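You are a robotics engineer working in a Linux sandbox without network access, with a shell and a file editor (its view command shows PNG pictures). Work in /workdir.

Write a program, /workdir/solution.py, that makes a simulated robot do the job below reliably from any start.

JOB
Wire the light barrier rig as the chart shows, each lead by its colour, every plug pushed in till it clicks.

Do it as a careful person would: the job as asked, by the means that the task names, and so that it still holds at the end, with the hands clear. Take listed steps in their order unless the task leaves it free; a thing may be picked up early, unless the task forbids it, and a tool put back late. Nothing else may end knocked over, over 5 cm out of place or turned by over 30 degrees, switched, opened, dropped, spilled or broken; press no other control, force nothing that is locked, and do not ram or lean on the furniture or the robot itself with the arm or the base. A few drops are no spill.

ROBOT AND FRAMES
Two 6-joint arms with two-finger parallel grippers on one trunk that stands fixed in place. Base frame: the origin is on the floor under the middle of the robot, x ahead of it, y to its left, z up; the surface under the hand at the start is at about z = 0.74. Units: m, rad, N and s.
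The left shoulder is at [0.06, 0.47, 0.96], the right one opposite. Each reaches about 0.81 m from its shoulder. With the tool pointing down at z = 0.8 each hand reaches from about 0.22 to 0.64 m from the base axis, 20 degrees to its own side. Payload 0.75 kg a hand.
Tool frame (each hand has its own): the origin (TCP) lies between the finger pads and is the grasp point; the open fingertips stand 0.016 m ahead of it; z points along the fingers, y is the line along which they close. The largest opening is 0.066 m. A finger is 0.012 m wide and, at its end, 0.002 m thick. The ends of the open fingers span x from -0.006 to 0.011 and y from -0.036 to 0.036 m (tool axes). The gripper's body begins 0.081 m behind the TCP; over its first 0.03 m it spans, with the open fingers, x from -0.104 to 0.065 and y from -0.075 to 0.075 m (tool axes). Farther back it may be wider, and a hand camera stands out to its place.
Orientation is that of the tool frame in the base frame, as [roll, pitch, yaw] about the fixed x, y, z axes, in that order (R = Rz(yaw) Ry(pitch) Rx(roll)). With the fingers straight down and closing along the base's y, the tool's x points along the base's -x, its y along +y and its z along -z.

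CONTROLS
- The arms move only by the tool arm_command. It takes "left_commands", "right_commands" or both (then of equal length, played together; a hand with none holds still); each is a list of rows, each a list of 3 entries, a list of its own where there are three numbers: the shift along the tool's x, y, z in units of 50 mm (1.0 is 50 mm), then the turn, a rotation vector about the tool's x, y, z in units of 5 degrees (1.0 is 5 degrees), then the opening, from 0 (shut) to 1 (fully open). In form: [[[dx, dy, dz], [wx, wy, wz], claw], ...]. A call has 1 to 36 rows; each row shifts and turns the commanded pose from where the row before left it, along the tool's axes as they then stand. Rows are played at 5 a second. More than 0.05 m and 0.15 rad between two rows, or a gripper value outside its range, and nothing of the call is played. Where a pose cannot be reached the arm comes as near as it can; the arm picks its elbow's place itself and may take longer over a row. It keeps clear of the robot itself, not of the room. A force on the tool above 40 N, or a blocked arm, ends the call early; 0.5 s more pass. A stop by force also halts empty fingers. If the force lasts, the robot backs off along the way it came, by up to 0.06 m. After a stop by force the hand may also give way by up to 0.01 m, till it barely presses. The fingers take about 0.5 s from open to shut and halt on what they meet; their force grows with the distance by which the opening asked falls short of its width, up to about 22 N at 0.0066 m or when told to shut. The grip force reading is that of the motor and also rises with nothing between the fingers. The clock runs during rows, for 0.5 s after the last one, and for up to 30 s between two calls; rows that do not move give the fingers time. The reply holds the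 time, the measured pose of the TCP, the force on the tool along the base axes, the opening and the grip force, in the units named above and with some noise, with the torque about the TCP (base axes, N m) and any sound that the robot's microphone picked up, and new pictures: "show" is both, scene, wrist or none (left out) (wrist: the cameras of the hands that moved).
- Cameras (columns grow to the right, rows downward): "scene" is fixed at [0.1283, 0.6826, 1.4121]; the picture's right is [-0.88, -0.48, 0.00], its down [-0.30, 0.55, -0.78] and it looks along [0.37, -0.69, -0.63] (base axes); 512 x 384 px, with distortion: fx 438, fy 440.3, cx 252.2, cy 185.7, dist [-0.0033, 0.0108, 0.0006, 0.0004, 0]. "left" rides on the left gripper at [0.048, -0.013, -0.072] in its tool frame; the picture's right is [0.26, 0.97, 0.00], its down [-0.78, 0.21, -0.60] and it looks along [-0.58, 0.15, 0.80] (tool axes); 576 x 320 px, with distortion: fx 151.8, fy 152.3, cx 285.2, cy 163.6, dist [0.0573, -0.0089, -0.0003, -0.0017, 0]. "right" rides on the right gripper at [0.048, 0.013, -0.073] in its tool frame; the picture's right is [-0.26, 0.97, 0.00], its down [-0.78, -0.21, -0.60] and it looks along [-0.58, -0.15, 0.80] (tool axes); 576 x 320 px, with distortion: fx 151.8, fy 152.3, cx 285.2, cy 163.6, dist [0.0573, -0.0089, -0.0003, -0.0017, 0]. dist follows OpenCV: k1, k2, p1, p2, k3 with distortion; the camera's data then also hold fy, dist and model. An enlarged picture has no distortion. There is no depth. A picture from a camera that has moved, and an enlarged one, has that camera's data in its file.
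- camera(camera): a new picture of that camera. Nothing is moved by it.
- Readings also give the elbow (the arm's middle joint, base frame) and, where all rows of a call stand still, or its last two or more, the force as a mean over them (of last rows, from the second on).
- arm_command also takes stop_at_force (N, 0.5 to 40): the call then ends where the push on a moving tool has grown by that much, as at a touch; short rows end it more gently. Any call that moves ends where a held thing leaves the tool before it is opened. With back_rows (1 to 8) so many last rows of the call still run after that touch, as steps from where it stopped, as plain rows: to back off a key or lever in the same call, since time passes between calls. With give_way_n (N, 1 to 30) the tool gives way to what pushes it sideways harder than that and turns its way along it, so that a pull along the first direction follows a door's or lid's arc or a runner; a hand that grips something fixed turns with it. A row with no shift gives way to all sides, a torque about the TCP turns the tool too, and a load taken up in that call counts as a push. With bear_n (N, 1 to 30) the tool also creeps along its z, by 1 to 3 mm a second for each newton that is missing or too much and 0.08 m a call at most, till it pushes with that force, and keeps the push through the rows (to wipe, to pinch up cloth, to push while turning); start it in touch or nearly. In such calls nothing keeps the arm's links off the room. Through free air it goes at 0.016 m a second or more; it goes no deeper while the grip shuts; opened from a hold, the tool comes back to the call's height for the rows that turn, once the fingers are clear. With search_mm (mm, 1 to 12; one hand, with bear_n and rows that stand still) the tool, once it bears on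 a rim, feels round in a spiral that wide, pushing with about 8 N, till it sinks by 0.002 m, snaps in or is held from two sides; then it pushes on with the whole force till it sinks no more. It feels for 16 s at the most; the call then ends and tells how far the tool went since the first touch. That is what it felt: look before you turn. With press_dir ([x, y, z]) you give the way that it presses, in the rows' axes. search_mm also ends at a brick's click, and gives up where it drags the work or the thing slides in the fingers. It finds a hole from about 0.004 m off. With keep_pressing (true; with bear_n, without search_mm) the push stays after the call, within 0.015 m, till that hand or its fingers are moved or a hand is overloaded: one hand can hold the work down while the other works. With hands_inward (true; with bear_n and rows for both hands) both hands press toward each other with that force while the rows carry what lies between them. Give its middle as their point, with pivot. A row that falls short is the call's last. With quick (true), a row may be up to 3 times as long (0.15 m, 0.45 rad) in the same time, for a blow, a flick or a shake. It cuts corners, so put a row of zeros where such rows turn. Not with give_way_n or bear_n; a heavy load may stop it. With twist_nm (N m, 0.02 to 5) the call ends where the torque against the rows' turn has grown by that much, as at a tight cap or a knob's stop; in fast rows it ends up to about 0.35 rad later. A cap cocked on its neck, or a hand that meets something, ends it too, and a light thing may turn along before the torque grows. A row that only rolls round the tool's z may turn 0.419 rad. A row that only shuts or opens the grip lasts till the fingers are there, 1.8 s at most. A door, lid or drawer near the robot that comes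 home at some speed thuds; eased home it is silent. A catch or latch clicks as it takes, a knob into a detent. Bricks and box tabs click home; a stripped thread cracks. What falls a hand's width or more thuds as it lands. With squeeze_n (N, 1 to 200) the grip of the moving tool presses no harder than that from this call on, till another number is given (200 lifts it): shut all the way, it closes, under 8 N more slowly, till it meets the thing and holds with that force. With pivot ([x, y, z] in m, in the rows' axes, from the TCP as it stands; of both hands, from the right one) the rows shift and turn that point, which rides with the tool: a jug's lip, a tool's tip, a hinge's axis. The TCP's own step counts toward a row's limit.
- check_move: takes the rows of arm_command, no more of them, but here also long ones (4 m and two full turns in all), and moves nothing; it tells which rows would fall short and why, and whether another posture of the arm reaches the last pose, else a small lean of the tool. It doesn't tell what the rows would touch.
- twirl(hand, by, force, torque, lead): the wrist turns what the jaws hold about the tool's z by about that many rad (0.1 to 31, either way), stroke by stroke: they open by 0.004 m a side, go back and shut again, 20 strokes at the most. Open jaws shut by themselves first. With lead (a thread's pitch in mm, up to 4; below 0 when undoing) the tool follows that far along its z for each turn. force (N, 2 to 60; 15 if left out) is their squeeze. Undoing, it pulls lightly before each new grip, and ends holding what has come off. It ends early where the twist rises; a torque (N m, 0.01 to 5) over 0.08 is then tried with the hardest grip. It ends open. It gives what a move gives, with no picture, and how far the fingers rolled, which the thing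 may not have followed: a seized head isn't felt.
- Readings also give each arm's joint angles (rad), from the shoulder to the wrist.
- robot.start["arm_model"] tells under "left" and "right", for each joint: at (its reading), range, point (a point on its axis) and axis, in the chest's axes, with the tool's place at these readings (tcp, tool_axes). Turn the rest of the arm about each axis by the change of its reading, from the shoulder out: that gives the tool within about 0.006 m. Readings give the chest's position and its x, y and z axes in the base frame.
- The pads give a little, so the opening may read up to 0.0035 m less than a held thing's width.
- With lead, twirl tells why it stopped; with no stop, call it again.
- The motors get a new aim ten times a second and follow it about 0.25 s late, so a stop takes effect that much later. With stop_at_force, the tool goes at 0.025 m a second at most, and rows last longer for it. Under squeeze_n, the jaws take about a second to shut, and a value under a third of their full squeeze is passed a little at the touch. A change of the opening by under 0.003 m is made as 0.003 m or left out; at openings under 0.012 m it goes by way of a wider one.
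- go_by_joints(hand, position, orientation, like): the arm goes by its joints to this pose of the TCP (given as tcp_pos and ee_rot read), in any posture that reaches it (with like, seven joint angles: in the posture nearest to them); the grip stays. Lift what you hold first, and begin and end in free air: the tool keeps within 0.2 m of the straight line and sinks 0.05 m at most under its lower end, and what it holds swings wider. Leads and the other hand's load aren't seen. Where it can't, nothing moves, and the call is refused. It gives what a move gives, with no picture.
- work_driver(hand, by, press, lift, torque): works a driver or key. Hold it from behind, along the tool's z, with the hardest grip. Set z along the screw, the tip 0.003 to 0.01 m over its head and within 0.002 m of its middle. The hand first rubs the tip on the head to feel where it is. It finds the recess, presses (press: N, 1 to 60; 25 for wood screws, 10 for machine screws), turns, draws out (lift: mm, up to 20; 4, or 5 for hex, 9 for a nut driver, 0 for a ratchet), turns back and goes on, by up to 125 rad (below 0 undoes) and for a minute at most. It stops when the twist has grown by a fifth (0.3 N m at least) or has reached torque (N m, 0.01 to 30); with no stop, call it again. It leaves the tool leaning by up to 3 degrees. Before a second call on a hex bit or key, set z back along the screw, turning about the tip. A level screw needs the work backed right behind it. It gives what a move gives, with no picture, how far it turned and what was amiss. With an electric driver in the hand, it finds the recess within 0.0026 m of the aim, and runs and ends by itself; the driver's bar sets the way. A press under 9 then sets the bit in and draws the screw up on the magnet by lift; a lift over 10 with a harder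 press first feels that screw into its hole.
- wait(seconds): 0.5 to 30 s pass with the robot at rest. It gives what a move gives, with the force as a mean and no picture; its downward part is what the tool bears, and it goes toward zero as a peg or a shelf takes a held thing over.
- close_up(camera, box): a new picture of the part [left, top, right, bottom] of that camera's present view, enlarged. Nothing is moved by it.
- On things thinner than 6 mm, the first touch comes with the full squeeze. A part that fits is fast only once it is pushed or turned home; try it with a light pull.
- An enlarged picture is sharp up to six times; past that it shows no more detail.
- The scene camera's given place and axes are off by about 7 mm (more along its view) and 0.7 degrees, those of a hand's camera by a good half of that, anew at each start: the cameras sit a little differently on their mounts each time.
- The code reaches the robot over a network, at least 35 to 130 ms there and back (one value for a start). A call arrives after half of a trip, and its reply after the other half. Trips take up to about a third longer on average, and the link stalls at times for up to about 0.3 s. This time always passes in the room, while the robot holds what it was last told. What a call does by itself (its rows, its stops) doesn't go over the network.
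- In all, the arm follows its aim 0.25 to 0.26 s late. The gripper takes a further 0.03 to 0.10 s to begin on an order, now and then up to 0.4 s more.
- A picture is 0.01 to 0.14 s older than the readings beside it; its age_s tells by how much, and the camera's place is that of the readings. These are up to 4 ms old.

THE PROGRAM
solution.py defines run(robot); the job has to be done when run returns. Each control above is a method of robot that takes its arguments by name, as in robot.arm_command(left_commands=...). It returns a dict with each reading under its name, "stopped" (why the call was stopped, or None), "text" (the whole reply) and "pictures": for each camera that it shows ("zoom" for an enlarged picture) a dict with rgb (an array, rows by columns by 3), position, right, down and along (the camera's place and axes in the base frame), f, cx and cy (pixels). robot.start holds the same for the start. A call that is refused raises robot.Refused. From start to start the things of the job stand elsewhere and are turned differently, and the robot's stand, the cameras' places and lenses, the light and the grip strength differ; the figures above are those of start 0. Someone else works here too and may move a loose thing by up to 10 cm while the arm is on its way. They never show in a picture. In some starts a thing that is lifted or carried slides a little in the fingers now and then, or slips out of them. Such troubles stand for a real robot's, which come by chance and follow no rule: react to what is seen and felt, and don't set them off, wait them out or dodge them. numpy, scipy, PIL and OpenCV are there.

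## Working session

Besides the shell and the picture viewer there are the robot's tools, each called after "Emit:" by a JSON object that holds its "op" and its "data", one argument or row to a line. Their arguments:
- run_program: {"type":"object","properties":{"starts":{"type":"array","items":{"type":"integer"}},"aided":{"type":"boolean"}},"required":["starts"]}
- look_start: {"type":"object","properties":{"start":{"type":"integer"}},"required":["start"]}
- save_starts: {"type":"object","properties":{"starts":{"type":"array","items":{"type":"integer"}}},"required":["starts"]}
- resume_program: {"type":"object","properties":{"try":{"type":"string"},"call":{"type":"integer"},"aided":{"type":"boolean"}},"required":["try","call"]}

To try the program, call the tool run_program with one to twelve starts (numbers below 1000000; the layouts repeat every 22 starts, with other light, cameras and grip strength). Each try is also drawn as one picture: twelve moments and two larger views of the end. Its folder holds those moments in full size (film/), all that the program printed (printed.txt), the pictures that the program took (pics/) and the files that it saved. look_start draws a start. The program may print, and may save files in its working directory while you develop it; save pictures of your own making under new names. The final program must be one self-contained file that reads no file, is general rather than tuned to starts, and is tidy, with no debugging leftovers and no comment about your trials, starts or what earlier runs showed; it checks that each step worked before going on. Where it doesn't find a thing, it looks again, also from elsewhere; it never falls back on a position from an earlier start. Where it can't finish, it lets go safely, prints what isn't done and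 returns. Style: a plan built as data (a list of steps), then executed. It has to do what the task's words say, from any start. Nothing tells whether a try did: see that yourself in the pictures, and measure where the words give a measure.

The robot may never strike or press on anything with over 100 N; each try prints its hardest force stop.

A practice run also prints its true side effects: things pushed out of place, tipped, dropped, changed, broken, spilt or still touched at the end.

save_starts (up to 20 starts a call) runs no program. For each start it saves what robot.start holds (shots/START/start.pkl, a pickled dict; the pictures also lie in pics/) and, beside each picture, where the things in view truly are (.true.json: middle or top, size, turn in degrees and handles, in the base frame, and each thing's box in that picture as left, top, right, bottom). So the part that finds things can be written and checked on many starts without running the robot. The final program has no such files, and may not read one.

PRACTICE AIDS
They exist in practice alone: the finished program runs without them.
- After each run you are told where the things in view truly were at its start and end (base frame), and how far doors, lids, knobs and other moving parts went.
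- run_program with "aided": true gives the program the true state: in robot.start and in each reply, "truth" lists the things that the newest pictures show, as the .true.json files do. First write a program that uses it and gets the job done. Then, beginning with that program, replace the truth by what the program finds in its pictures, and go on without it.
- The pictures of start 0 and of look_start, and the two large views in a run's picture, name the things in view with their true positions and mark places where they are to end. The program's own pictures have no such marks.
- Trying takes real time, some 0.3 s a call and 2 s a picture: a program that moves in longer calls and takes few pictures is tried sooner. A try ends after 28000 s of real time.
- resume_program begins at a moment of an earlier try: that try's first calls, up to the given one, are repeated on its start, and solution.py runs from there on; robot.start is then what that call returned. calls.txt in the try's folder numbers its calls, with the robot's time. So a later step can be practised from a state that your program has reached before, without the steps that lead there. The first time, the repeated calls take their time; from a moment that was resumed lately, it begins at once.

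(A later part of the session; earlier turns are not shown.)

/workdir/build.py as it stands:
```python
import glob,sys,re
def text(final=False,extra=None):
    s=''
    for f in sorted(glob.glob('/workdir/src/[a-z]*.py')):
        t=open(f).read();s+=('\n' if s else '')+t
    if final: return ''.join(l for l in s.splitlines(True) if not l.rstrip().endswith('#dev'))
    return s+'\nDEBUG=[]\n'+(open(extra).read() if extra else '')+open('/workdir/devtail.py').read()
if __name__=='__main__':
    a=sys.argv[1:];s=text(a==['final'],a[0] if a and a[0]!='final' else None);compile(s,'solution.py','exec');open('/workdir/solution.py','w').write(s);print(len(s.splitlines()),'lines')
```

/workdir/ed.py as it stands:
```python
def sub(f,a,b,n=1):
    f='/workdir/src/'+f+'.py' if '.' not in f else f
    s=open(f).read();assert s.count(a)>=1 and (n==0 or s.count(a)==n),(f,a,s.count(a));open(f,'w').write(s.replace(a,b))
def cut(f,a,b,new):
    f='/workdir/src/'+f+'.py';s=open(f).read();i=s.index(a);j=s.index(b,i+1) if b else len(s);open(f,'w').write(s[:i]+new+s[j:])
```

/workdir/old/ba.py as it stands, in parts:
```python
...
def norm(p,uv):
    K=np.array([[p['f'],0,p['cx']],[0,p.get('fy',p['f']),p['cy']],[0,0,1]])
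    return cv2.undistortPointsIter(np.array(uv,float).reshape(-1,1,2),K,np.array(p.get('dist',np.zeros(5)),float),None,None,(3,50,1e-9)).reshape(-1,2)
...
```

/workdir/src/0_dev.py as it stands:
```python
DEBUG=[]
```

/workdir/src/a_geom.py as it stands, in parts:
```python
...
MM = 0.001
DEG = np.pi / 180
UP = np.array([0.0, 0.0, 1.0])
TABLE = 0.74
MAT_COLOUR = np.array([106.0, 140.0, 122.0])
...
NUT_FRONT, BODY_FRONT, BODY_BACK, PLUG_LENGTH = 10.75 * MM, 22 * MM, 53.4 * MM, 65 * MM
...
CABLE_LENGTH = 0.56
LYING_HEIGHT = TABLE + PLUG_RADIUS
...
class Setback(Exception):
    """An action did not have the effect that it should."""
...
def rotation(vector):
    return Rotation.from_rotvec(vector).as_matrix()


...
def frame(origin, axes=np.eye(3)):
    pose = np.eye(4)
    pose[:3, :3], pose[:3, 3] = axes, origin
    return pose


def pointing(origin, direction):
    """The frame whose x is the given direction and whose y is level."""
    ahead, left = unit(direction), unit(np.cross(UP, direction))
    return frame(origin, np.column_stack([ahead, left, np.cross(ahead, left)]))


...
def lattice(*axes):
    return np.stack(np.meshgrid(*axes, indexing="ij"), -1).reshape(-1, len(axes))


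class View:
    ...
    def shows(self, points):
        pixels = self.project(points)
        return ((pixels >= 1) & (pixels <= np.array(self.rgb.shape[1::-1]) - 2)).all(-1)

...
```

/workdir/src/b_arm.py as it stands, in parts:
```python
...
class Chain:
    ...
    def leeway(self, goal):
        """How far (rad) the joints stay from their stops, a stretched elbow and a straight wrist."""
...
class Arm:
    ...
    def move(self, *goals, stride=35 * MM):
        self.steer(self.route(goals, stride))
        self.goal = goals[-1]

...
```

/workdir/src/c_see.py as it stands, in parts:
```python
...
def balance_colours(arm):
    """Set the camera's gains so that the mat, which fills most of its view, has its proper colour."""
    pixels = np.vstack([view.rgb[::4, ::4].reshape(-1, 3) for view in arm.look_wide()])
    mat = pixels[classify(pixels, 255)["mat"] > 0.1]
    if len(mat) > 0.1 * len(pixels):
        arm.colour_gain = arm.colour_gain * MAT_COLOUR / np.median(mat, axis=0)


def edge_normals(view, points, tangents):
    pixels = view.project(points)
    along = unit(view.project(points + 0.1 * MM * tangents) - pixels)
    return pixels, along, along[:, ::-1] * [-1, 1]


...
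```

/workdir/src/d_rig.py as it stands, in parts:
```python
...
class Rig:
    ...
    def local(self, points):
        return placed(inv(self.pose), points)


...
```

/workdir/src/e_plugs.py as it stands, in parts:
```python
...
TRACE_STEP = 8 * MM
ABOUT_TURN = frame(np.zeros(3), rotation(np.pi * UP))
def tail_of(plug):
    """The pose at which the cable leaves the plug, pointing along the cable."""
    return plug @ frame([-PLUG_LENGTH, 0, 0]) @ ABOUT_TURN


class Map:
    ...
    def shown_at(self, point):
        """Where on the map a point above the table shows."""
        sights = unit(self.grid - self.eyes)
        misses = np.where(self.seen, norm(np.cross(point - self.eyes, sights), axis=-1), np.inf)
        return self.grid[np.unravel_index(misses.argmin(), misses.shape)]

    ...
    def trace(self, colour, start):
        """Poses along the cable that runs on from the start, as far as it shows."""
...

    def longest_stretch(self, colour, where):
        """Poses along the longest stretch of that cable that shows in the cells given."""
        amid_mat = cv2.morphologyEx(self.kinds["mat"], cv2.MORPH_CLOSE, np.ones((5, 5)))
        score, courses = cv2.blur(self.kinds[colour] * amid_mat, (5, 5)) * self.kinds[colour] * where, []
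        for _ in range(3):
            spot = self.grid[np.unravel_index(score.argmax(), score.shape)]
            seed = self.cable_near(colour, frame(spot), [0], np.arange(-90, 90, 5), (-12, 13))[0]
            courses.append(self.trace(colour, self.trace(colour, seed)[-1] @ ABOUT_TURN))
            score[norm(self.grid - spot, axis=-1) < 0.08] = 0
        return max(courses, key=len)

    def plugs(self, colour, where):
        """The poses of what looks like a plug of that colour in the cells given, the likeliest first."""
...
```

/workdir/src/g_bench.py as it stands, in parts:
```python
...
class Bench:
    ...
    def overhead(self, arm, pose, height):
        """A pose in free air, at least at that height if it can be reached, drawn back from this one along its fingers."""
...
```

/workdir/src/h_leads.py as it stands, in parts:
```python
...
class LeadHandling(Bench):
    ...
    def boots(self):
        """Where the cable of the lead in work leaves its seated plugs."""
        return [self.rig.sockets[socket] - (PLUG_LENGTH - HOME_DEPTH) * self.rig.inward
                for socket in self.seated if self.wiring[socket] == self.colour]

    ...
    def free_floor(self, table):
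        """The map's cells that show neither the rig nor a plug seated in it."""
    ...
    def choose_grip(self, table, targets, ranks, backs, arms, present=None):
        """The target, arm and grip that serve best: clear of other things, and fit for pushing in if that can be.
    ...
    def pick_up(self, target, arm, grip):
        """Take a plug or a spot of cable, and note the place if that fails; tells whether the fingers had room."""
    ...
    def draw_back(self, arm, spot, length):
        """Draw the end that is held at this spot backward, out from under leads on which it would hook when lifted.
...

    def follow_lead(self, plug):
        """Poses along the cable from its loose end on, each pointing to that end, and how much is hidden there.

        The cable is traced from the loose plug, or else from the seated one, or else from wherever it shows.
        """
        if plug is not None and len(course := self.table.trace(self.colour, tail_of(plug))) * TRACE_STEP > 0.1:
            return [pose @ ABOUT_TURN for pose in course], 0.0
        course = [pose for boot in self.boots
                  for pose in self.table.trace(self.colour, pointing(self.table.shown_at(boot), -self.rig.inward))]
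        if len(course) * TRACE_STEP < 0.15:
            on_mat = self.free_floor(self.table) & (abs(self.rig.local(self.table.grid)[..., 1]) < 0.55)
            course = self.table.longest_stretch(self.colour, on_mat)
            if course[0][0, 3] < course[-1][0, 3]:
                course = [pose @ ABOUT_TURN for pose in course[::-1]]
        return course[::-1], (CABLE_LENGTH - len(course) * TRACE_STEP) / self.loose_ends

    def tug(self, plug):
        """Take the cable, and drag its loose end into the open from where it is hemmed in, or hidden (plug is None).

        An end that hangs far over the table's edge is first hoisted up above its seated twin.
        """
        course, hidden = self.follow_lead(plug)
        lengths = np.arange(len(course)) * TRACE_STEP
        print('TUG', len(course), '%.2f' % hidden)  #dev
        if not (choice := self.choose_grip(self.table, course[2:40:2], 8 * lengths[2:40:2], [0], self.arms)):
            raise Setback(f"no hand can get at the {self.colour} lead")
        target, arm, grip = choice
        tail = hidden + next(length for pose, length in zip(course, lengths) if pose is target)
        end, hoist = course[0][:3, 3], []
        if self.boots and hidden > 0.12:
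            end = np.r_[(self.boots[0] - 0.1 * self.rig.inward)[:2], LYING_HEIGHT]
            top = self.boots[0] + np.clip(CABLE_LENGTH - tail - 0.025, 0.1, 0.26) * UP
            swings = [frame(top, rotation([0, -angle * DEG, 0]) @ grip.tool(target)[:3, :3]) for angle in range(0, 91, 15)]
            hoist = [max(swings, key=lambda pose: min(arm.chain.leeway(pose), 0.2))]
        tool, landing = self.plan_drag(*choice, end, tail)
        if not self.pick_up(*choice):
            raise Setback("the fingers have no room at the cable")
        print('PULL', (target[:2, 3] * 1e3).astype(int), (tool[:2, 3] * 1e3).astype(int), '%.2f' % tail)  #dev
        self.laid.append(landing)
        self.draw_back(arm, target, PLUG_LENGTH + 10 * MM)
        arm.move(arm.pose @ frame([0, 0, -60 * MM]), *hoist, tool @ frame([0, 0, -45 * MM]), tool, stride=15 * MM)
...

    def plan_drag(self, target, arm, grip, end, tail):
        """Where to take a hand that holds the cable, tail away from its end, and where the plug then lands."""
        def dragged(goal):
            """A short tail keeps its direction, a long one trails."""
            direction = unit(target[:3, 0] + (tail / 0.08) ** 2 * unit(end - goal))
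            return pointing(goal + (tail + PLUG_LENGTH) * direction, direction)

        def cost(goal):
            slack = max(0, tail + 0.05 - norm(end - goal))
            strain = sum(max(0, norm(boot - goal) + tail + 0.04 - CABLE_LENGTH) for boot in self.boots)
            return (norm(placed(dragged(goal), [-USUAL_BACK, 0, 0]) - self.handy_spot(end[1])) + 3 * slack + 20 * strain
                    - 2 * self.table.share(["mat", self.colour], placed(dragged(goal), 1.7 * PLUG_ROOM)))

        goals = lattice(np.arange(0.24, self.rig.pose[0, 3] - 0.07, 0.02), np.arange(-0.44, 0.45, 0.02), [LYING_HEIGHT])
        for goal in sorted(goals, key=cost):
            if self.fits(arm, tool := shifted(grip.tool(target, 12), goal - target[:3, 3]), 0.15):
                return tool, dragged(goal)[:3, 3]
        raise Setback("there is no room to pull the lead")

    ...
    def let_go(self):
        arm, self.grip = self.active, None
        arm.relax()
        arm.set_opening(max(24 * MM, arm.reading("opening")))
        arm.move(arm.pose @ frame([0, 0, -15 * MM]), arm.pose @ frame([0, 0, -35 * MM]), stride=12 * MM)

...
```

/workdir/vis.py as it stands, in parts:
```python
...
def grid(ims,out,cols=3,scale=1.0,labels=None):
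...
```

View /workdir/v/a.png

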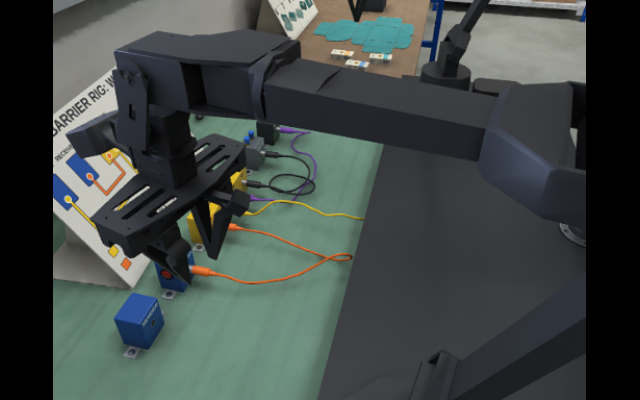

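```bash
cd /workdir && cat mk.py; python - <<'E'
from ed import *
cut('c_see','    mat = pixels[classify','def edge_normals','''    hues = np.diff(np.log(pixels + 8), axis=1)
    mat = pixels[norm(hues - np.median(hues, axis=0), axis=1) < 0.1]
    if len(mat) < 0.3 * len(pixels):
        raise Setback(f"the {arm.side} camera does not show the mat")
    arm.colour_gain = arm.colour_gain * MAT_COLOUR / np.median(mat, axis=0)


''')
cut('h_leads','    def follow_lead(self','    def plan_drag(self','''    def follow_lead(self, plug):
        """Poses along the cable from its loose end on, each pointing to that end, and how much is hidden there.

        The cable is traced from the loose plug, or else from the seated one, or else from wherever it shows.
        """
        if plug is not None and len(course := self.table.trace(self.colour, tail_of(plug))) * TRACE_STEP > 0.04:
            return [pose @ ABOUT_TURN for pose in course], 0.0
        course = [pose for boot in self.boots
                  for pose in self.table.trace(self.colour, pointing(self.table.shown_at(boot), -self.rig.inward))]
        if len(course) * TRACE_STEP < 0.15:
            on_mat = self.free_floor(self.table) & (abs(self.rig.local(self.table.grid)[..., 1]) < 0.55)
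            course = self.table.longest_stretch(self.colour, on_mat)
            if course[0][0, 3] < course[-1][0, 3]:
                course = [pose @ ABOUT_TURN for pose in course[::-1]]
        return course[::-1], (CABLE_LENGTH - len(course) * TRACE_STEP) / self.loose_ends

    def tug(self, plug):
        """Take the cable, and drag its loose end into the open from where it is hemmed in, or hidden (plug is None)."""
        course, hidden = self.follow_lead(plug)
        lengths = np.arange(len(course)) * TRACE_STEP
        print('TUG', len(course), '%.2f' % hidden)  #dev
        if not (choice := self.choose_grip(self.table, course[2:40:2], 8 * lengths[2:40:2], [0], self.arms)):
            raise Setback(f"no hand can get at the {self.colour} lead")
        target, arm, grip = choice
        tail = hidden + next(length for pose, length in zip(course, lengths) if pose is target)
        end, hoist = course[0][:3, 3], []
        if self.boots and hidden > 0.12:
            end = np.r_[(self.boots[0] - 0.1 * self.rig.inward)[:2], LYING_HEIGHT]
            hoist = [self.plan_hoist(arm, grip.tool(target), tail)]
        tool, landing = self.plan_drag(*choice, end, tail)
        if not self.pick_up(*choice):
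            raise Setback("the fingers have no room at the cable")
        print('PULL', (target[:2, 3] * 1e3).astype(int), *[(h[:3, 3] * 1e3).astype(int) for h in hoist], (tool[:2, 3] * 1e3).astype(int), '%.2f' % tail)  #dev
        self.laid.append(landing)
        self.draw_back(arm, target, PLUG_LENGTH + 10 * MM)
        arm.move(self.overhead(arm, arm.pose, TABLE + 0.07), *hoist, self.overhead(arm, tool, TABLE + 0.07), tool,
                 stride=15 * MM)
        self.let_go()

    def plan_hoist(self, arm, grasp, tail):
        """The pose above the rig that best hauls up an end that hangs over the table's edge, without straining its twin."""
        reach = np.clip(CABLE_LENGTH - tail - 0.025, 0.1, 0.26)
        poses = [frame(self.boots[0] + reach * rotation([0, lean, 0]) @ UP, rotation([0, -swing, 0]) @ grasp[:3, :3])
                 for lean, swing in lattice((40, 30, 20, 0), range(0, 91, 15)) * DEG]
        return max(poses, key=lambda pose: min(arm.chain.leeway(pose), 0.15))

''')
sub('e_plugs','''    def longest_stretch(self''','''    def hangs_over(self, colour, where):
        """Whether the cable runs from each of that lead's plugs over the mat's near edge, with little left on the mat."""
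        edge = self.grid[0, np.argmax(self.kinds["mat"].sum(0) > 0.4 * self.seen.sum(0)), 0]
        lengths = [next((step * TRACE_STEP for step, pose in enumerate(self.trace(colour, tail_of(plug)))
                         if pose[0, 3] < edge + TRACE_STEP and pose[0, 0] < -0.5), np.inf)
                   for plug in self.plugs(colour, where)[:2]]
        DEBUG.append((edge, lengths))  #dev
        return bool(lengths) and sum(lengths) < CABLE_LENGTH / 2

    def longest_stretch(self''')
E
python build.py
```

```text
from hd import *
import hd
class J(Job):
    def __init__(s,m):
        s.rig=Rig.__new__(Rig);s.rig.pose=m['rig'];s.seated=m['seated'];s.wiring=tuple('yellow orange orange yellow purple black black purple'.split())
def getmap(n,s,m):
    V=[fitview(n,s,v) for v in m['views']]
    return J(m),(Map(V,frame([0.39,m['rig'][1,3],LYING_HEIGHT]),.56,1.2,2*MM) if m['pose'] is None else Map(V,m['pose'],.14,.14,MM)),V
def mapat(n,s,call): 
    m=next(m for m in loadrun(n,s)[2] if m['call']==call);return (m,*getmap(n,s,m))
def starts(n): return sorted(int(d.split('start')[1]) for d in glob.glob(f'/workdir/runs/{int(n):03d}_*'))
1692 lines
```

```bash
cd /workdir && ls && wc -l src/* && cat build.py
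```

```text
aims.py
base.py
brief.py
build.py
det.py
devtail.py
e1.py
ed.py
hd.py
insp.py
kin.py
last.py
lay.py
maps.py
mk.py
mont.py
net.py
old
picks.pkl
pics
pics.py
pushes.py
res.py
runs
sc.py
shots
showlog.py
solution.py
src
start0
stops.py
t1.py
t10.py
t11.py
t12.py
t13.py
t14.py
t15.py
t16.py
t17.py
t18.py
t19.py
t2.py
t3.py
t4.py
t5.py
t6.py
t7.py
t8.py
t9.py
tr.py
v
vis.py
x1.py
    1 src/0_dev.py
  177 src/a_geom.py
  235 src/b_arm.py
  107 src/c_see.py
  142 src/d_rig.py
  185 src/e_plugs.py
   94 src/f_grips.py
  114 src/g_bench.py
  307 src/h_leads.py
  195 src/i_job.py
   75 src/j_plan.py
 1632 total
import glob,sys,re
def text(final=False,extra=None):
    s=''
    for f in sorted(glob.glob('/workdir/src/[a-z]*.py')):
        t=open(f).read();s+=('\n' if s else '')+t
    if final: return ''.join(l for l in s.splitlines(True) if not l.rstrip().endswith('#dev'))
    return s+'\nDEBUG=[]\n'+(open(extra).read() if extra else '')+open('/workdir/devtail.py').read()
if __name__=='__main__':
    a=sys.argv[1:];s=text(a==['final'],a[0] if a and a[0]!='final' else None);compile(s,'solution.py','exec');open('/workdir/solution.py','w').write(s);print(len(s.splitlines()),'lines')
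```

```bash
cd /workdir && cat src/g_bench.py src/h_leads.py
```

```text
# --------------------------------------------------------------------------------- the bench
# Stations are x, y, z (m), yaw, pitch, roll (degrees) for the left hand.

PARKING = (0.30, 0.42, 1.05, -15, 0)
SURVEY_STATIONS = ((0.35, 0.13, 1.08, -11, -11, -18), (0.38, 0.13, 1.08, -16, 7, -14), (0.41, 0.13, 1.08, -20, 24, -8))
RIG_STATIONS = ((0.36, 0.13, 0.94, -15, 46), (0.40, 0.06, 0.95, -15, 52), (0.32, 0.08, 0.93, -15, 50))
CALIBRATION_STATIONS = ((-0.10, 0.12, 0.86, 15, 35, -25), (-0.15, 0.25, 0.85, 0, 45),  # x, y from the rig
                        (-0.12, 0.12, 0.93, -70, 15), (-0.20, 0.38, 0.98, -45, 35))
CARRY_HEIGHT, SWING_HEIGHT = TABLE + 0.14, TABLE + 0.26
FINGER_BOX = (170, 85, 406, 216)


class Bench:
    """The two arms, and the rig and the chart as they have measured and read them."""

    def __init__(self, robot):
        self.arms = [Arm(robot, "left"), Arm(robot, "right")]
        self.active, self.rig, self.wiring, self.sightings = self.arms[0], None, None, []

    def overhead(self, arm, pose, height):
        """A pose in free air, at least at that height if it can be reached, drawn back from this one along its fingers."""
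        spot = placed(pose, [0, 0, max(0, height - pose[2, 3]) / min(pose[2, 2], -0.3)])
        spot[0] = np.clip(spot[0], 0.28, self.rig.pose[0, 3] - 0.08 if self.rig else np.inf)
        for place in np.linspace(spot, [0.33, 0.25 * arm.sign, spot[2]], 20):
            if arm.chain.leeway(choice := frame(place, pose[:3, :3])) > 0.08:
                return choice
        raised = shifted(pose, 30 * MM * UP)
        return raised if arm.chain.leeway(raised) > 0 else pose

    def steady(self, arm):
        """After a stop, lift the hand clear and command its pose anew."""
        if arm.adrift:
            arm.move(self.overhead(arm, arm.pose, CARRY_HEIGHT))
            arm.anchor()

    def park(self, arm):
        arm.move(self.overhead(arm, arm.pose, CARRY_HEIGHT + 0.02), arm.station(*PARKING))
        if arm.adrift:
            arm.anchor()

    def use(self, arm):
        """Let this arm have the bench to itself."""
        if self.active is not arm:
            self.park(self.active)
        self.active = arm

    def stand_clear(self):
        for arm in sorted(self.arms, key=lambda arm: arm is not self.active):
            self.park(arm)

    def tune_camera(self, arm):
        views = [arm.zoom(FINGER_BOX)]
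        for station in SURVEY_STATIONS + RIG_STATIONS:
            arm.move(arm.station(*station))
            views.append(arm.zoom(FINGER_BOX))
            if station == SURVEY_STATIONS[1]:
                balance_colours(arm)
            if station in RIG_STATIONS and (shift := camera_shift(views)) is not None:
                arm.mount_twist[:3] = shift
                return
        raise Setback(f"the {arm.side} camera does not show its fingers")

    def find_rig(self, arm):
        for station in RIG_STATIONS:
            arm.move(arm.station(*station))
            if (block := find_block(arm.look_wide())) is None:
                continue
            view = arm.look_at(block + lattice([-0.07, 0.0], [-0.13, 0.13], [0.0]))
            if (ports := find_ports(view)) is not None:
                self.rig = self.rig or Rig(ports)
                self.sightings += [(view, socket, pixel) for socket, pixel in zip(PORTS, view.project(ports))]
                calibrate(self.rig, self.arms, self.sightings)
                return
        raise Setback(f"the {arm.side} camera does not show the rig")

    def sight_sockets(self, arm):
        """Take the bearings of up to four sockets from where the hand is, and calibrate anew."""
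        field, sockets = arm.present_view(), self.rig.sockets
        shown = np.flatnonzero(field.shows_freely(sockets, margin=4 * MM)
                               & (unit(sockets - field.origin) @ self.rig.inward > 0.4))
        n = len(self.sightings)  #dev
        for socket in shown[np.linspace(0, len(shown) - 1, min(4, len(shown))).round().astype(int)]:
            view = arm.look_around(sockets[socket], 25 * MM)
            if (ring := fit_ring(view, sockets[socket], self.rig.inward)) is not None:
                self.sightings.append((view, socket, view.project(ring)))
        calibrate(self.rig, self.arms, self.sightings)
        r = calibrate(self.rig, self.arms, self.sightings)  #dev
        print('  cal', shown, [int(s[1]) for s in self.sightings[n:]], np.round(r[2 * n:], 1), 'rms %.2f' % r.std())  #dev

    def measure_rig(self, arm):
        """Calibrate the arm by taking the sockets' bearings from several postures."""
        self.use(arm)
        self.tune_camera(arm)
        self.find_rig(arm)
        self.sight_sockets(arm)
        for x, y, z, *angles in CALIBRATION_STATIONS:
            x, y, _ = placed(self.rig.pose, [x, arm.sign * y, 0])
            arm.move(arm.station(x, max(arm.sign * y, 0.1), z, *angles))
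            self.sight_sockets(arm)
        print('CAL', arm.side, arm.joint_errors * 1e3, arm.mount_twist * 1e3, self.rig.pose[:2, 3] * 1e3, '%.1f' % (yaw_of(self.rig.inward) / DEG), now())  #dev

    def read_wiring(self):
        arm, face = self.active, self.rig.pose[0, 3]
        for station in ((face - 0.14, 0.10, 1.03, -20, 60), (face - 0.18, 0.16, 1.0, -15, 68), (face - 0.1, 0.04, 1.06, -20, 55)):
            arm.move(arm.station(*station))
            if wiring := read_chart(arm.look_wide(), self.rig):
                print('CHART', [c for _, c in DEBUG[-1].most_common(3)], ''.join(c[0] for c in wiring))  #dev
                self.wiring = wiring
                return
        raise Setback("the chart cannot be read")

    def other_end(self, socket):
        return next(other for other, colour in enumerate(self.wiring) if colour == self.wiring[socket] and other != socket)

# --------------------------------------------------------------------------------- the leads

class LeadHandling(Bench):
    """Finds the loose ends of the lead in work, and gets one of them into a hand."""

    def __init__(self, robot):
        super().__init__(robot)
        self.seated = set()  # the sockets whose plugs are home
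        self.colour, self.approach, self.grip, self.table = None, None, None, None
        self.letdowns, self.laid = [], []  # where picks of the present end have failed, and where it has been laid

    def turn_to(self, colour):
        if self.colour != colour:
            self.colour, self.letdowns, self.laid = colour, [], []

    @property
    def boots(self):
        """Where the cable of the lead in work leaves its seated plugs."""
        return [self.rig.sockets[socket] - (PLUG_LENGTH - HOME_DEPTH) * self.rig.inward
                for socket in self.seated if self.wiring[socket] == self.colour]

    @property
    def loose_ends(self):
        return 2 - len(self.boots)

    def survey(self):
        """Map the bench, by one hand's camera or both, and give the loose plugs of the lead in work."""
        views = []
        for arm in sorted(self.arms, key=lambda arm: arm is not self.active):
            self.use(arm)
            arm.claw = 1.0
            for station in SURVEY_STATIONS[::-1]:
                self.travel(arm, arm.station(*station))
                views += arm.look_wide()
            self.table = Map(views, frame([0.39, self.rig.pose[1, 3], LYING_HEIGHT]), 0.56, 1.2, 2 * MM)
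            DEBUG.clear()  #dev
            plugs = self.table.plugs(self.colour, self.free_floor(self.table))
            print(' survey', arm.side, self.colour, np.array(DEBUG) * 100, [(placed(p, [-.0325, 0, 0])[:2] * 1e3).round().tolist() + [round(yaw_of(p[:3, 0]) / DEG)] for p in plugs], now())  #dev
            cv2.imwrite('map%03d.jpg' % (len(LOG) - 1), np.clip(self.table.image[::-1, :, ::-1], 0, 255).astype(np.uint8))  #dev
            note_map(self, views, self.colour)  #dev
            if len(plugs) >= self.loose_ends:
                break
        return plugs[:self.loose_ends + sum(self.letdowns_at(plug) > 0 for plug in plugs)]

    def letdowns_at(self, plug, arm=None, grip=None):
        """How many picks have failed at this place, of all or of those like the one given."""
        return sum(norm(place - plug[:3, 3]) < 15 * MM and (grip is None or (hand is arm and abs(back - grip.back) < 8 * MM))
                   for place, hand, back in self.letdowns)

    def free_floor(self, table):
        """The map's cells that show neither the rig nor a plug seated in it."""
        rise = (SOCKET_HEIGHT - LYING_HEIGHT) / np.maximum(table.eyes[..., 2:] - LYING_HEIGHT, 0.1)
        x, y, _ = np.moveaxis(self.rig.local(table.grid + rise * (table.eyes - table.grid)), -1, 0)
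        free = self.rig.local(table.grid)[..., 0] < -5 * MM
        for socket in self.seated:
            free &= (x < -PLUG_LENGTH) | (abs(y - SOCKET_PLACES[socket]) > 15 * MM)
        return free

    def travel(self, arm, *goals):
        """Go through the goals, and up and across to the first one unless it is near.

        A lead whose other end is loose is carried high, so that its bend swings round in the air
        and does not shove that end about.
        """
        self.steady(arm)
        height = SWING_HEIGHT if self.grip and self.loose_ends == 2 else CARRY_HEIGHT
        shift, turn = twist_between(arm.pose, goals[0]).reshape(2, 3)
        if norm(shift) > 40 * MM or norm(turn) > 45 * DEG:
            goals = (self.overhead(arm, arm.pose, height), self.overhead(arm, goals[0], height), *goals)
        arm.move(*goals, stride=(25 if self.grip else 35) * MM)

    def fits(self, arm, tool, leeway=0.1):
        return (headroom(tool, self.rig, self.seated) > 2 * MM and stand_clearance(tool) > -4 * MM
                and arm.chain.leeway(tool) > leeway
                and stand_clearance(arm.chain.pose(arm.chain.solve(tool) - arm.joint_errors)) > 0)

    def overhung(self, point):
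        """Whether a seated plug, or the cable that slopes down from it, is above this spot of the mat."""
        x, y, _ = self.rig.local(point)
        return x > -0.115 and any(abs(y - SOCKET_PLACES[socket]) < 18 * MM for socket in self.seated)

    def choose_grip(self, table, targets, ranks, backs, arms, present=None):
        """The target, arm and grip that serve best: clear of other things, and fit for pushing in if that can be.

        ranks tell how much less each target is wanted. A plug is gripped only behind any lead that
        lies across it, which would else hook on the fingers. None if no grip will do.
        """
        options = []
        for (target, rank), back in itertools.product(zip(targets, ranks), backs):
            if back and (table.crossings(self.colour, target) > back - 8 * MM).any():
                continue
            clutter = 1 - table.share(["mat"], Grip(back, 0).footprint(target))
            risk = 8 * clutter + 1.6 * self.overhung(placed(target, [-back, 0, 0])) + 0.4 * self.letdowns_at(target)
            for arm, angles in itertools.product(arms, GRIP_ATTITUDES):
                grip = Grip(back, *angles)
                doubt = risk + 0.8 * self.letdowns_at(target, arm, grip)
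                cost = (rank + doubt + (not self.approach.takes(arm, grip)) - 0.3 * arm.sign * target[1, 3]
                        + min(1e3 * (back - USUAL_BACK) ** 2, 10 * back) + 0.1 * abs(grip.turn) + 0.4 * abs(grip.roll)
                        + 0.4 * abs(grip.pitch - (0 if grip.on_cable else self.approach.pitch))
                        + (2 * norm(angles - astuple(present)[1:]) if present else 0))
                if doubt < 1.6 + 0.2 * len(self.laid) + 0.3 * bool(present):
                    options.append((cost, target, arm, grip))
        for cost, target, arm, grip in sorted(options, key=lambda option: option[0]):
            if self.fits(arm, grip.tool(target)) and self.fits(arm, grip.tool(target, 45), 0.03):
                print('  grip', arm.side, 'cost %.2f' % cost, np.array([grip.back * 1e3, grip.pitch / DEG, grip.roll / DEG, grip.turn / DEG]), 'clutter %.2f' % (1 - table.share(["mat"], grip.footprint(target))))  #dev
                return target, arm, grip
        return None

    def look_closely(self, arm, target, grip, leeway):
        """A map of the mat round the target, and the target's pose as it shows within leeway (mm) of where it was."""
        middle = target @ frame([-min(grip.back, USUAL_BACK), 0, 0])
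        view = arm.look_around(middle[:3, 3], (28 + leeway) * MM + max(0, grip.back - PLUG_LENGTH))
        patch = Map([view], middle, 0.14, 0.14, MM)
        note_map(self, [view], self.colour, middle)  #dev
        if grip.back == 0:
            found, share = patch.cable_near(self.colour, target, np.arange(-leeway, leeway + 1), np.arange(-30, 31, 5), (-12, 13))
            found = found if share > 0.4 else None
        else:
            guesses = patch.plugs(self.colour, self.free_floor(patch)) if leeway > 10 else []
            guess = min(guesses, default=target, key=lambda plug: norm(plug[:3, 3] - target[:3, 3]))
            found = fit_plug(view, guess, self.colour, (2, 2, 2.5, 4, 5) if guesses else (2, 2, 1.5, 3, 3))
        if found is None:
            raise Setback("the lead is not where it was seen")
        print('  look', twist_between(target, found) * 1e3, 'truth', truth_of(self.colour, found), now())  #dev
        return patch, found

    def pick_up(self, target, arm, grip):
        """Take a plug or a spot of cable, and note the place if that fails; tells whether the fingers had room."""
        self.use(arm)
        try:
            return self.home_in(target, arm, grip)
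        finally:
            if not self.grip:
                self.letdowns.append((target[:3, 3], arm, grip.back))

    def home_in(self, target, arm, grip):
        """Look at the target from ever nearer and grip it, if the fingers have room."""
        for _ in range(2):
            arm.claw, present = HOVER_OPENING / FULL_OPENING, grip
            self.travel(arm, grip.tool(target, 45))
            patch, target = self.look_closely(arm, target, grip, 22)
            if not (choice := self.choose_grip(patch, [target], [0], GRIP_PLACES if grip.back else [0], [arm], grip)):
                print('NOROOM')  #dev
                return False
            if astuple(grip := choice[2])[1:] == astuple(present)[1:]:
                break
        arm.claw = grip.opening / FULL_OPENING
        arm.edge_to(grip.tool(target, 23), gain=1)
        target = self.look_closely(arm, target, grip, 5)[1]
        for gap in (12, 4, 0):
            arm.edge_to(grip.tool(target, gap), gain=0.7)
            print('   down', gap, twist_between(grip.tool(target), arm.pose)[:3] @ target[:3, :3] * 1e3, end='')  #dev
        print()  #dev
        self.close_on(arm, grip)
        if grip.back and (patch.crossings(self.colour, target).size
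                          or patch.flanks(COLOURS, target, (-grip.back / MM, 15), (10, 19)).min() > 0.04):
            self.draw_back(arm, target @ frame([-grip.back, 0, 0]), grip.back + 15 * MM)
        return True

    def close_on(self, arm, grip):
        arm.set_opening(0)
        print('  opening %.1f' % (arm.reading("opening") * 1e3), arm.reading("grasp_force"))  #dev
        if not grip.fits_opening(arm.reading("opening")):
            raise Setback("the fingers did not close on the lead alone")
        self.grip = grip

    def draw_back(self, arm, spot, length):
        """Draw the end that is held at this spot backward, out from under leads on which it would hook when lifted.

        Where the fingers shove another lead along, they go farther and come back, so as to leave it behind.
        """
        others, backward = set(COLOURS) - {self.colour}, -heading(yaw_of(spot[:3, 0]))
        extra = 40 * MM * (self.table.flanks(others, spot, (-length / MM - 25, -10), (0, 8)).min() > 0.015)
        for part in np.linspace(length + extra, extra, 6):
            if self.fits(arm, away := shifted(arm.pose, 4 * MM * UP + part * backward), 0.03):
                print('DRAW%d' % (1e3 * part) + '+' * bool(extra))  #dev
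                return arm.move(away, shifted(away, -extra * backward), stride=12 * MM)

    def follow_lead(self, plug):
        """Poses along the cable from its loose end on, each pointing to that end, and how much is hidden there.

        The cable is traced from the loose plug, or else from the seated one, or else from wherever it shows.
        """
        if plug is not None and len(course := self.table.trace(self.colour, tail_of(plug))) * TRACE_STEP > 0.04:
            return [pose @ ABOUT_TURN for pose in course], 0.0
        course = [pose for boot in self.boots
                  for pose in self.table.trace(self.colour, pointing(self.table.shown_at(boot), -self.rig.inward))]
        if len(course) * TRACE_STEP < 0.15:
            on_mat = self.free_floor(self.table) & (abs(self.rig.local(self.table.grid)[..., 1]) < 0.55)
            course = self.table.longest_stretch(self.colour, on_mat)
            if course[0][0, 3] < course[-1][0, 3]:
                course = [pose @ ABOUT_TURN for pose in course[::-1]]
        return course[::-1], (CABLE_LENGTH - len(course) * TRACE_STEP) / self.loose_ends

    def tug(self, plug):
        """Take the cable, and drag its loose end into the open from where it is hemmed in, or hidden (plug is None)."""
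        course, hidden = self.follow_lead(plug)
        lengths = np.arange(len(course)) * TRACE_STEP
        print('TUG', len(course), '%.2f' % hidden)  #dev
        if not (choice := self.choose_grip(self.table, course[2:40:2], 8 * lengths[2:40:2], [0], self.arms)):
            raise Setback(f"no hand can get at the {self.colour} lead")
        target, arm, grip = choice
        tail = hidden + next(length for pose, length in zip(course, lengths) if pose is target)
        end, hoist = course[0][:3, 3], []
        if self.boots and hidden > 0.12:
            end = np.r_[(self.boots[0] - 0.1 * self.rig.inward)[:2], LYING_HEIGHT]
            hoist = [self.plan_hoist(arm, grip.tool(target), tail)]
        tool, landing = self.plan_drag(*choice, end, tail)
        if not self.pick_up(*choice):
            raise Setback("the fingers have no room at the cable")
        print('PULL', (target[:2, 3] * 1e3).astype(int), *[(h[:3, 3] * 1e3).astype(int) for h in hoist], (tool[:2, 3] * 1e3).astype(int), '%.2f' % tail)  #dev
        self.laid.append(landing)
        self.draw_back(arm, target, PLUG_LENGTH + 10 * MM)
        arm.move(self.overhead(arm, arm.pose, TABLE + 0.07), *hoist, self.overhead(arm, tool, TABLE + 0.07), tool,
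                 stride=15 * MM)
        self.let_go()

    def plan_hoist(self, arm, grasp, tail):
        """The pose above the rig that best hauls up an end that hangs over the table's edge, without straining its twin."""
        reach = np.clip(CABLE_LENGTH - tail - 0.025, 0.1, 0.26)
        poses = [frame(self.boots[0] + reach * rotation([0, lean, 0]) @ UP, rotation([0, -swing, 0]) @ grasp[:3, :3])
                 for lean, swing in lattice((40, 30, 20, 0), range(0, 91, 15)) * DEG]
        return max(poses, key=lambda pose: min(arm.chain.leeway(pose), 0.15))

    def plan_drag(self, target, arm, grip, end, tail):
        """Where to take a hand that holds the cable, tail away from its end, and where the plug then lands."""
        def dragged(goal):
            """A short tail keeps its direction, a long one trails."""
            direction = unit(target[:3, 0] + (tail / 0.08) ** 2 * unit(end - goal))
            return pointing(goal + (tail + PLUG_LENGTH) * direction, direction)

        def cost(goal):
            slack = max(0, tail + 0.05 - norm(end - goal))
            strain = sum(max(0, norm(boot - goal) + tail + 0.04 - CABLE_LENGTH) for boot in self.boots)
            return (norm(placed(dragged(goal), [-USUAL_BACK, 0, 0]) - self.handy_spot(end[1])) + 3 * slack + 20 * strain
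                    - 2 * self.table.share(["mat", self.colour], placed(dragged(goal), 1.7 * PLUG_ROOM)))

        goals = lattice(np.arange(0.24, self.rig.pose[0, 3] - 0.07, 0.02), np.arange(-0.44, 0.45, 0.02), [LYING_HEIGHT])
        for goal in sorted(goals, key=cost):
            if self.fits(arm, tool := shifted(grip.tool(target, 12), goal - target[:3, 3]), 0.15):
                return tool, dragged(goal)[:3, 3]
        raise Setback("there is no room to pull the lead")

    def handy_spot(self, y):
        """Where, near that y, a plug lies well for the arm that is to push it in."""
        side = self.approach.arm.sign
        return np.array([self.rig.pose[0, 3] / 2 + 0.115, side * max(side * y, 0.06), LYING_HEIGHT])

    def let_go(self):
        arm, self.grip = self.active, None
        arm.relax()
        arm.set_opening(max(24 * MM, arm.reading("opening")))
        arm.move(arm.pose @ frame([0, 0, -15 * MM]), arm.pose @ frame([0, 0, -35 * MM]), stride=12 * MM)

    def lay_down(self):
        """Lay the held plug on free mat where the arm that is to push it in can take it."""
        arm, grip, approach = self.active, self.grip, self.approach
        wish = self.handy_spot(0.6 * arm.pose[1, 3])
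        slant = np.clip(np.cos(grip.turn) * -arm.pose[0, 1], -0.6, 0.6)
        spots = [pointing([x, y, LYING_HEIGHT], heading(yaw * DEG)) for x, y, yaw in lattice(
            np.arange(0.32, self.rig.pose[0, 3] - 0.06, 0.015), np.arange(-0.24, 0.25, 0.015), (-50, -25, 0, 25, 50))]
        spots.sort(key=lambda spot: norm(placed(spot, [-USUAL_BACK, 0, 0])[:2] - wish[:2]) + 0.06 * abs(spot[1, 0] - slant)
                   - 1.5 * self.table.share(["mat"], placed(spot, PLUG_ROOM))
                   + 0.05 * sum(norm(place - spot[:3, 3]) < 30 * MM for place in self.laid))
        for spot in spots:
            retake = Grip(USUAL_BACK + 10 * MM, approach.pitch).tool(spot)
            if self.fits(arm, grip.tool(spot), 0.15) and self.fits(approach.arm, retake, 0.2):
                break
        else:
            raise Setback("there is no room to lay the plug down")
        print('  lay', spot[:2, 3] * 1e3, round(yaw_of(spot[:3, 0]) / DEG), 'mat %.2f' % self.table.share(["mat"], placed(spot, PLUG_ROOM)), now())  #dev
        self.laid.append(spot[:3, 3])
        self.travel(arm, grip.tool(spot, 15))
        for gap in (6, 2):
            arm.edge_to(grip.tool(spot, gap), gain=0.8)
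        self.let_go()

    def rank_plugs(self, plugs, socket):
        """The loose plugs in the order in which they suit the socket.

        Of two loose ends the left one goes to the left socket, so that the lead is not twisted; but
        an end that lies close to the robot's stand is seen to first, lest it be pushed under it.
        """
        if len(plugs) < 2:
            return plugs
        if self.laid:
            return sorted(plugs, key=lambda plug: norm(plug[:3, 3] - self.laid[-1]))
        middle, hindmost = np.mean([plug[:3, 3] for plug in plugs], axis=0), min(plugs, key=lambda plug: plug[0, 3])
        if hindmost[0, 3] < STAND_FRONT + 0.06 and len(self.letdowns) < 3:
            return [hindmost]
        return sorted(plugs, key=lambda plug: (plug[:3, 3] - middle) @ plug[:3, 1], reverse=socket < self.other_end(socket))

    def fetch(self, socket):
        """Get a plug for the socket into the hand that is to push it in, by way of the mat if need be."""
        for _ in range(5):
            plugs = self.rank_plugs(self.survey(), socket)
            choice = self.choose_grip(self.table, plugs, 1.5 * np.arange(len(plugs)), GRIP_PLACES, self.arms)
            if not choice:
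                self.tug(plugs[0] if plugs else None)
            elif not self.pick_up(*choice):
                self.tug(choice[0])
            elif not self.approach.takes(self.active, self.grip):
                self.lay_down()
            else:
                return
        raise Setback("the plug does not come to lie where it can be gripped well")
```

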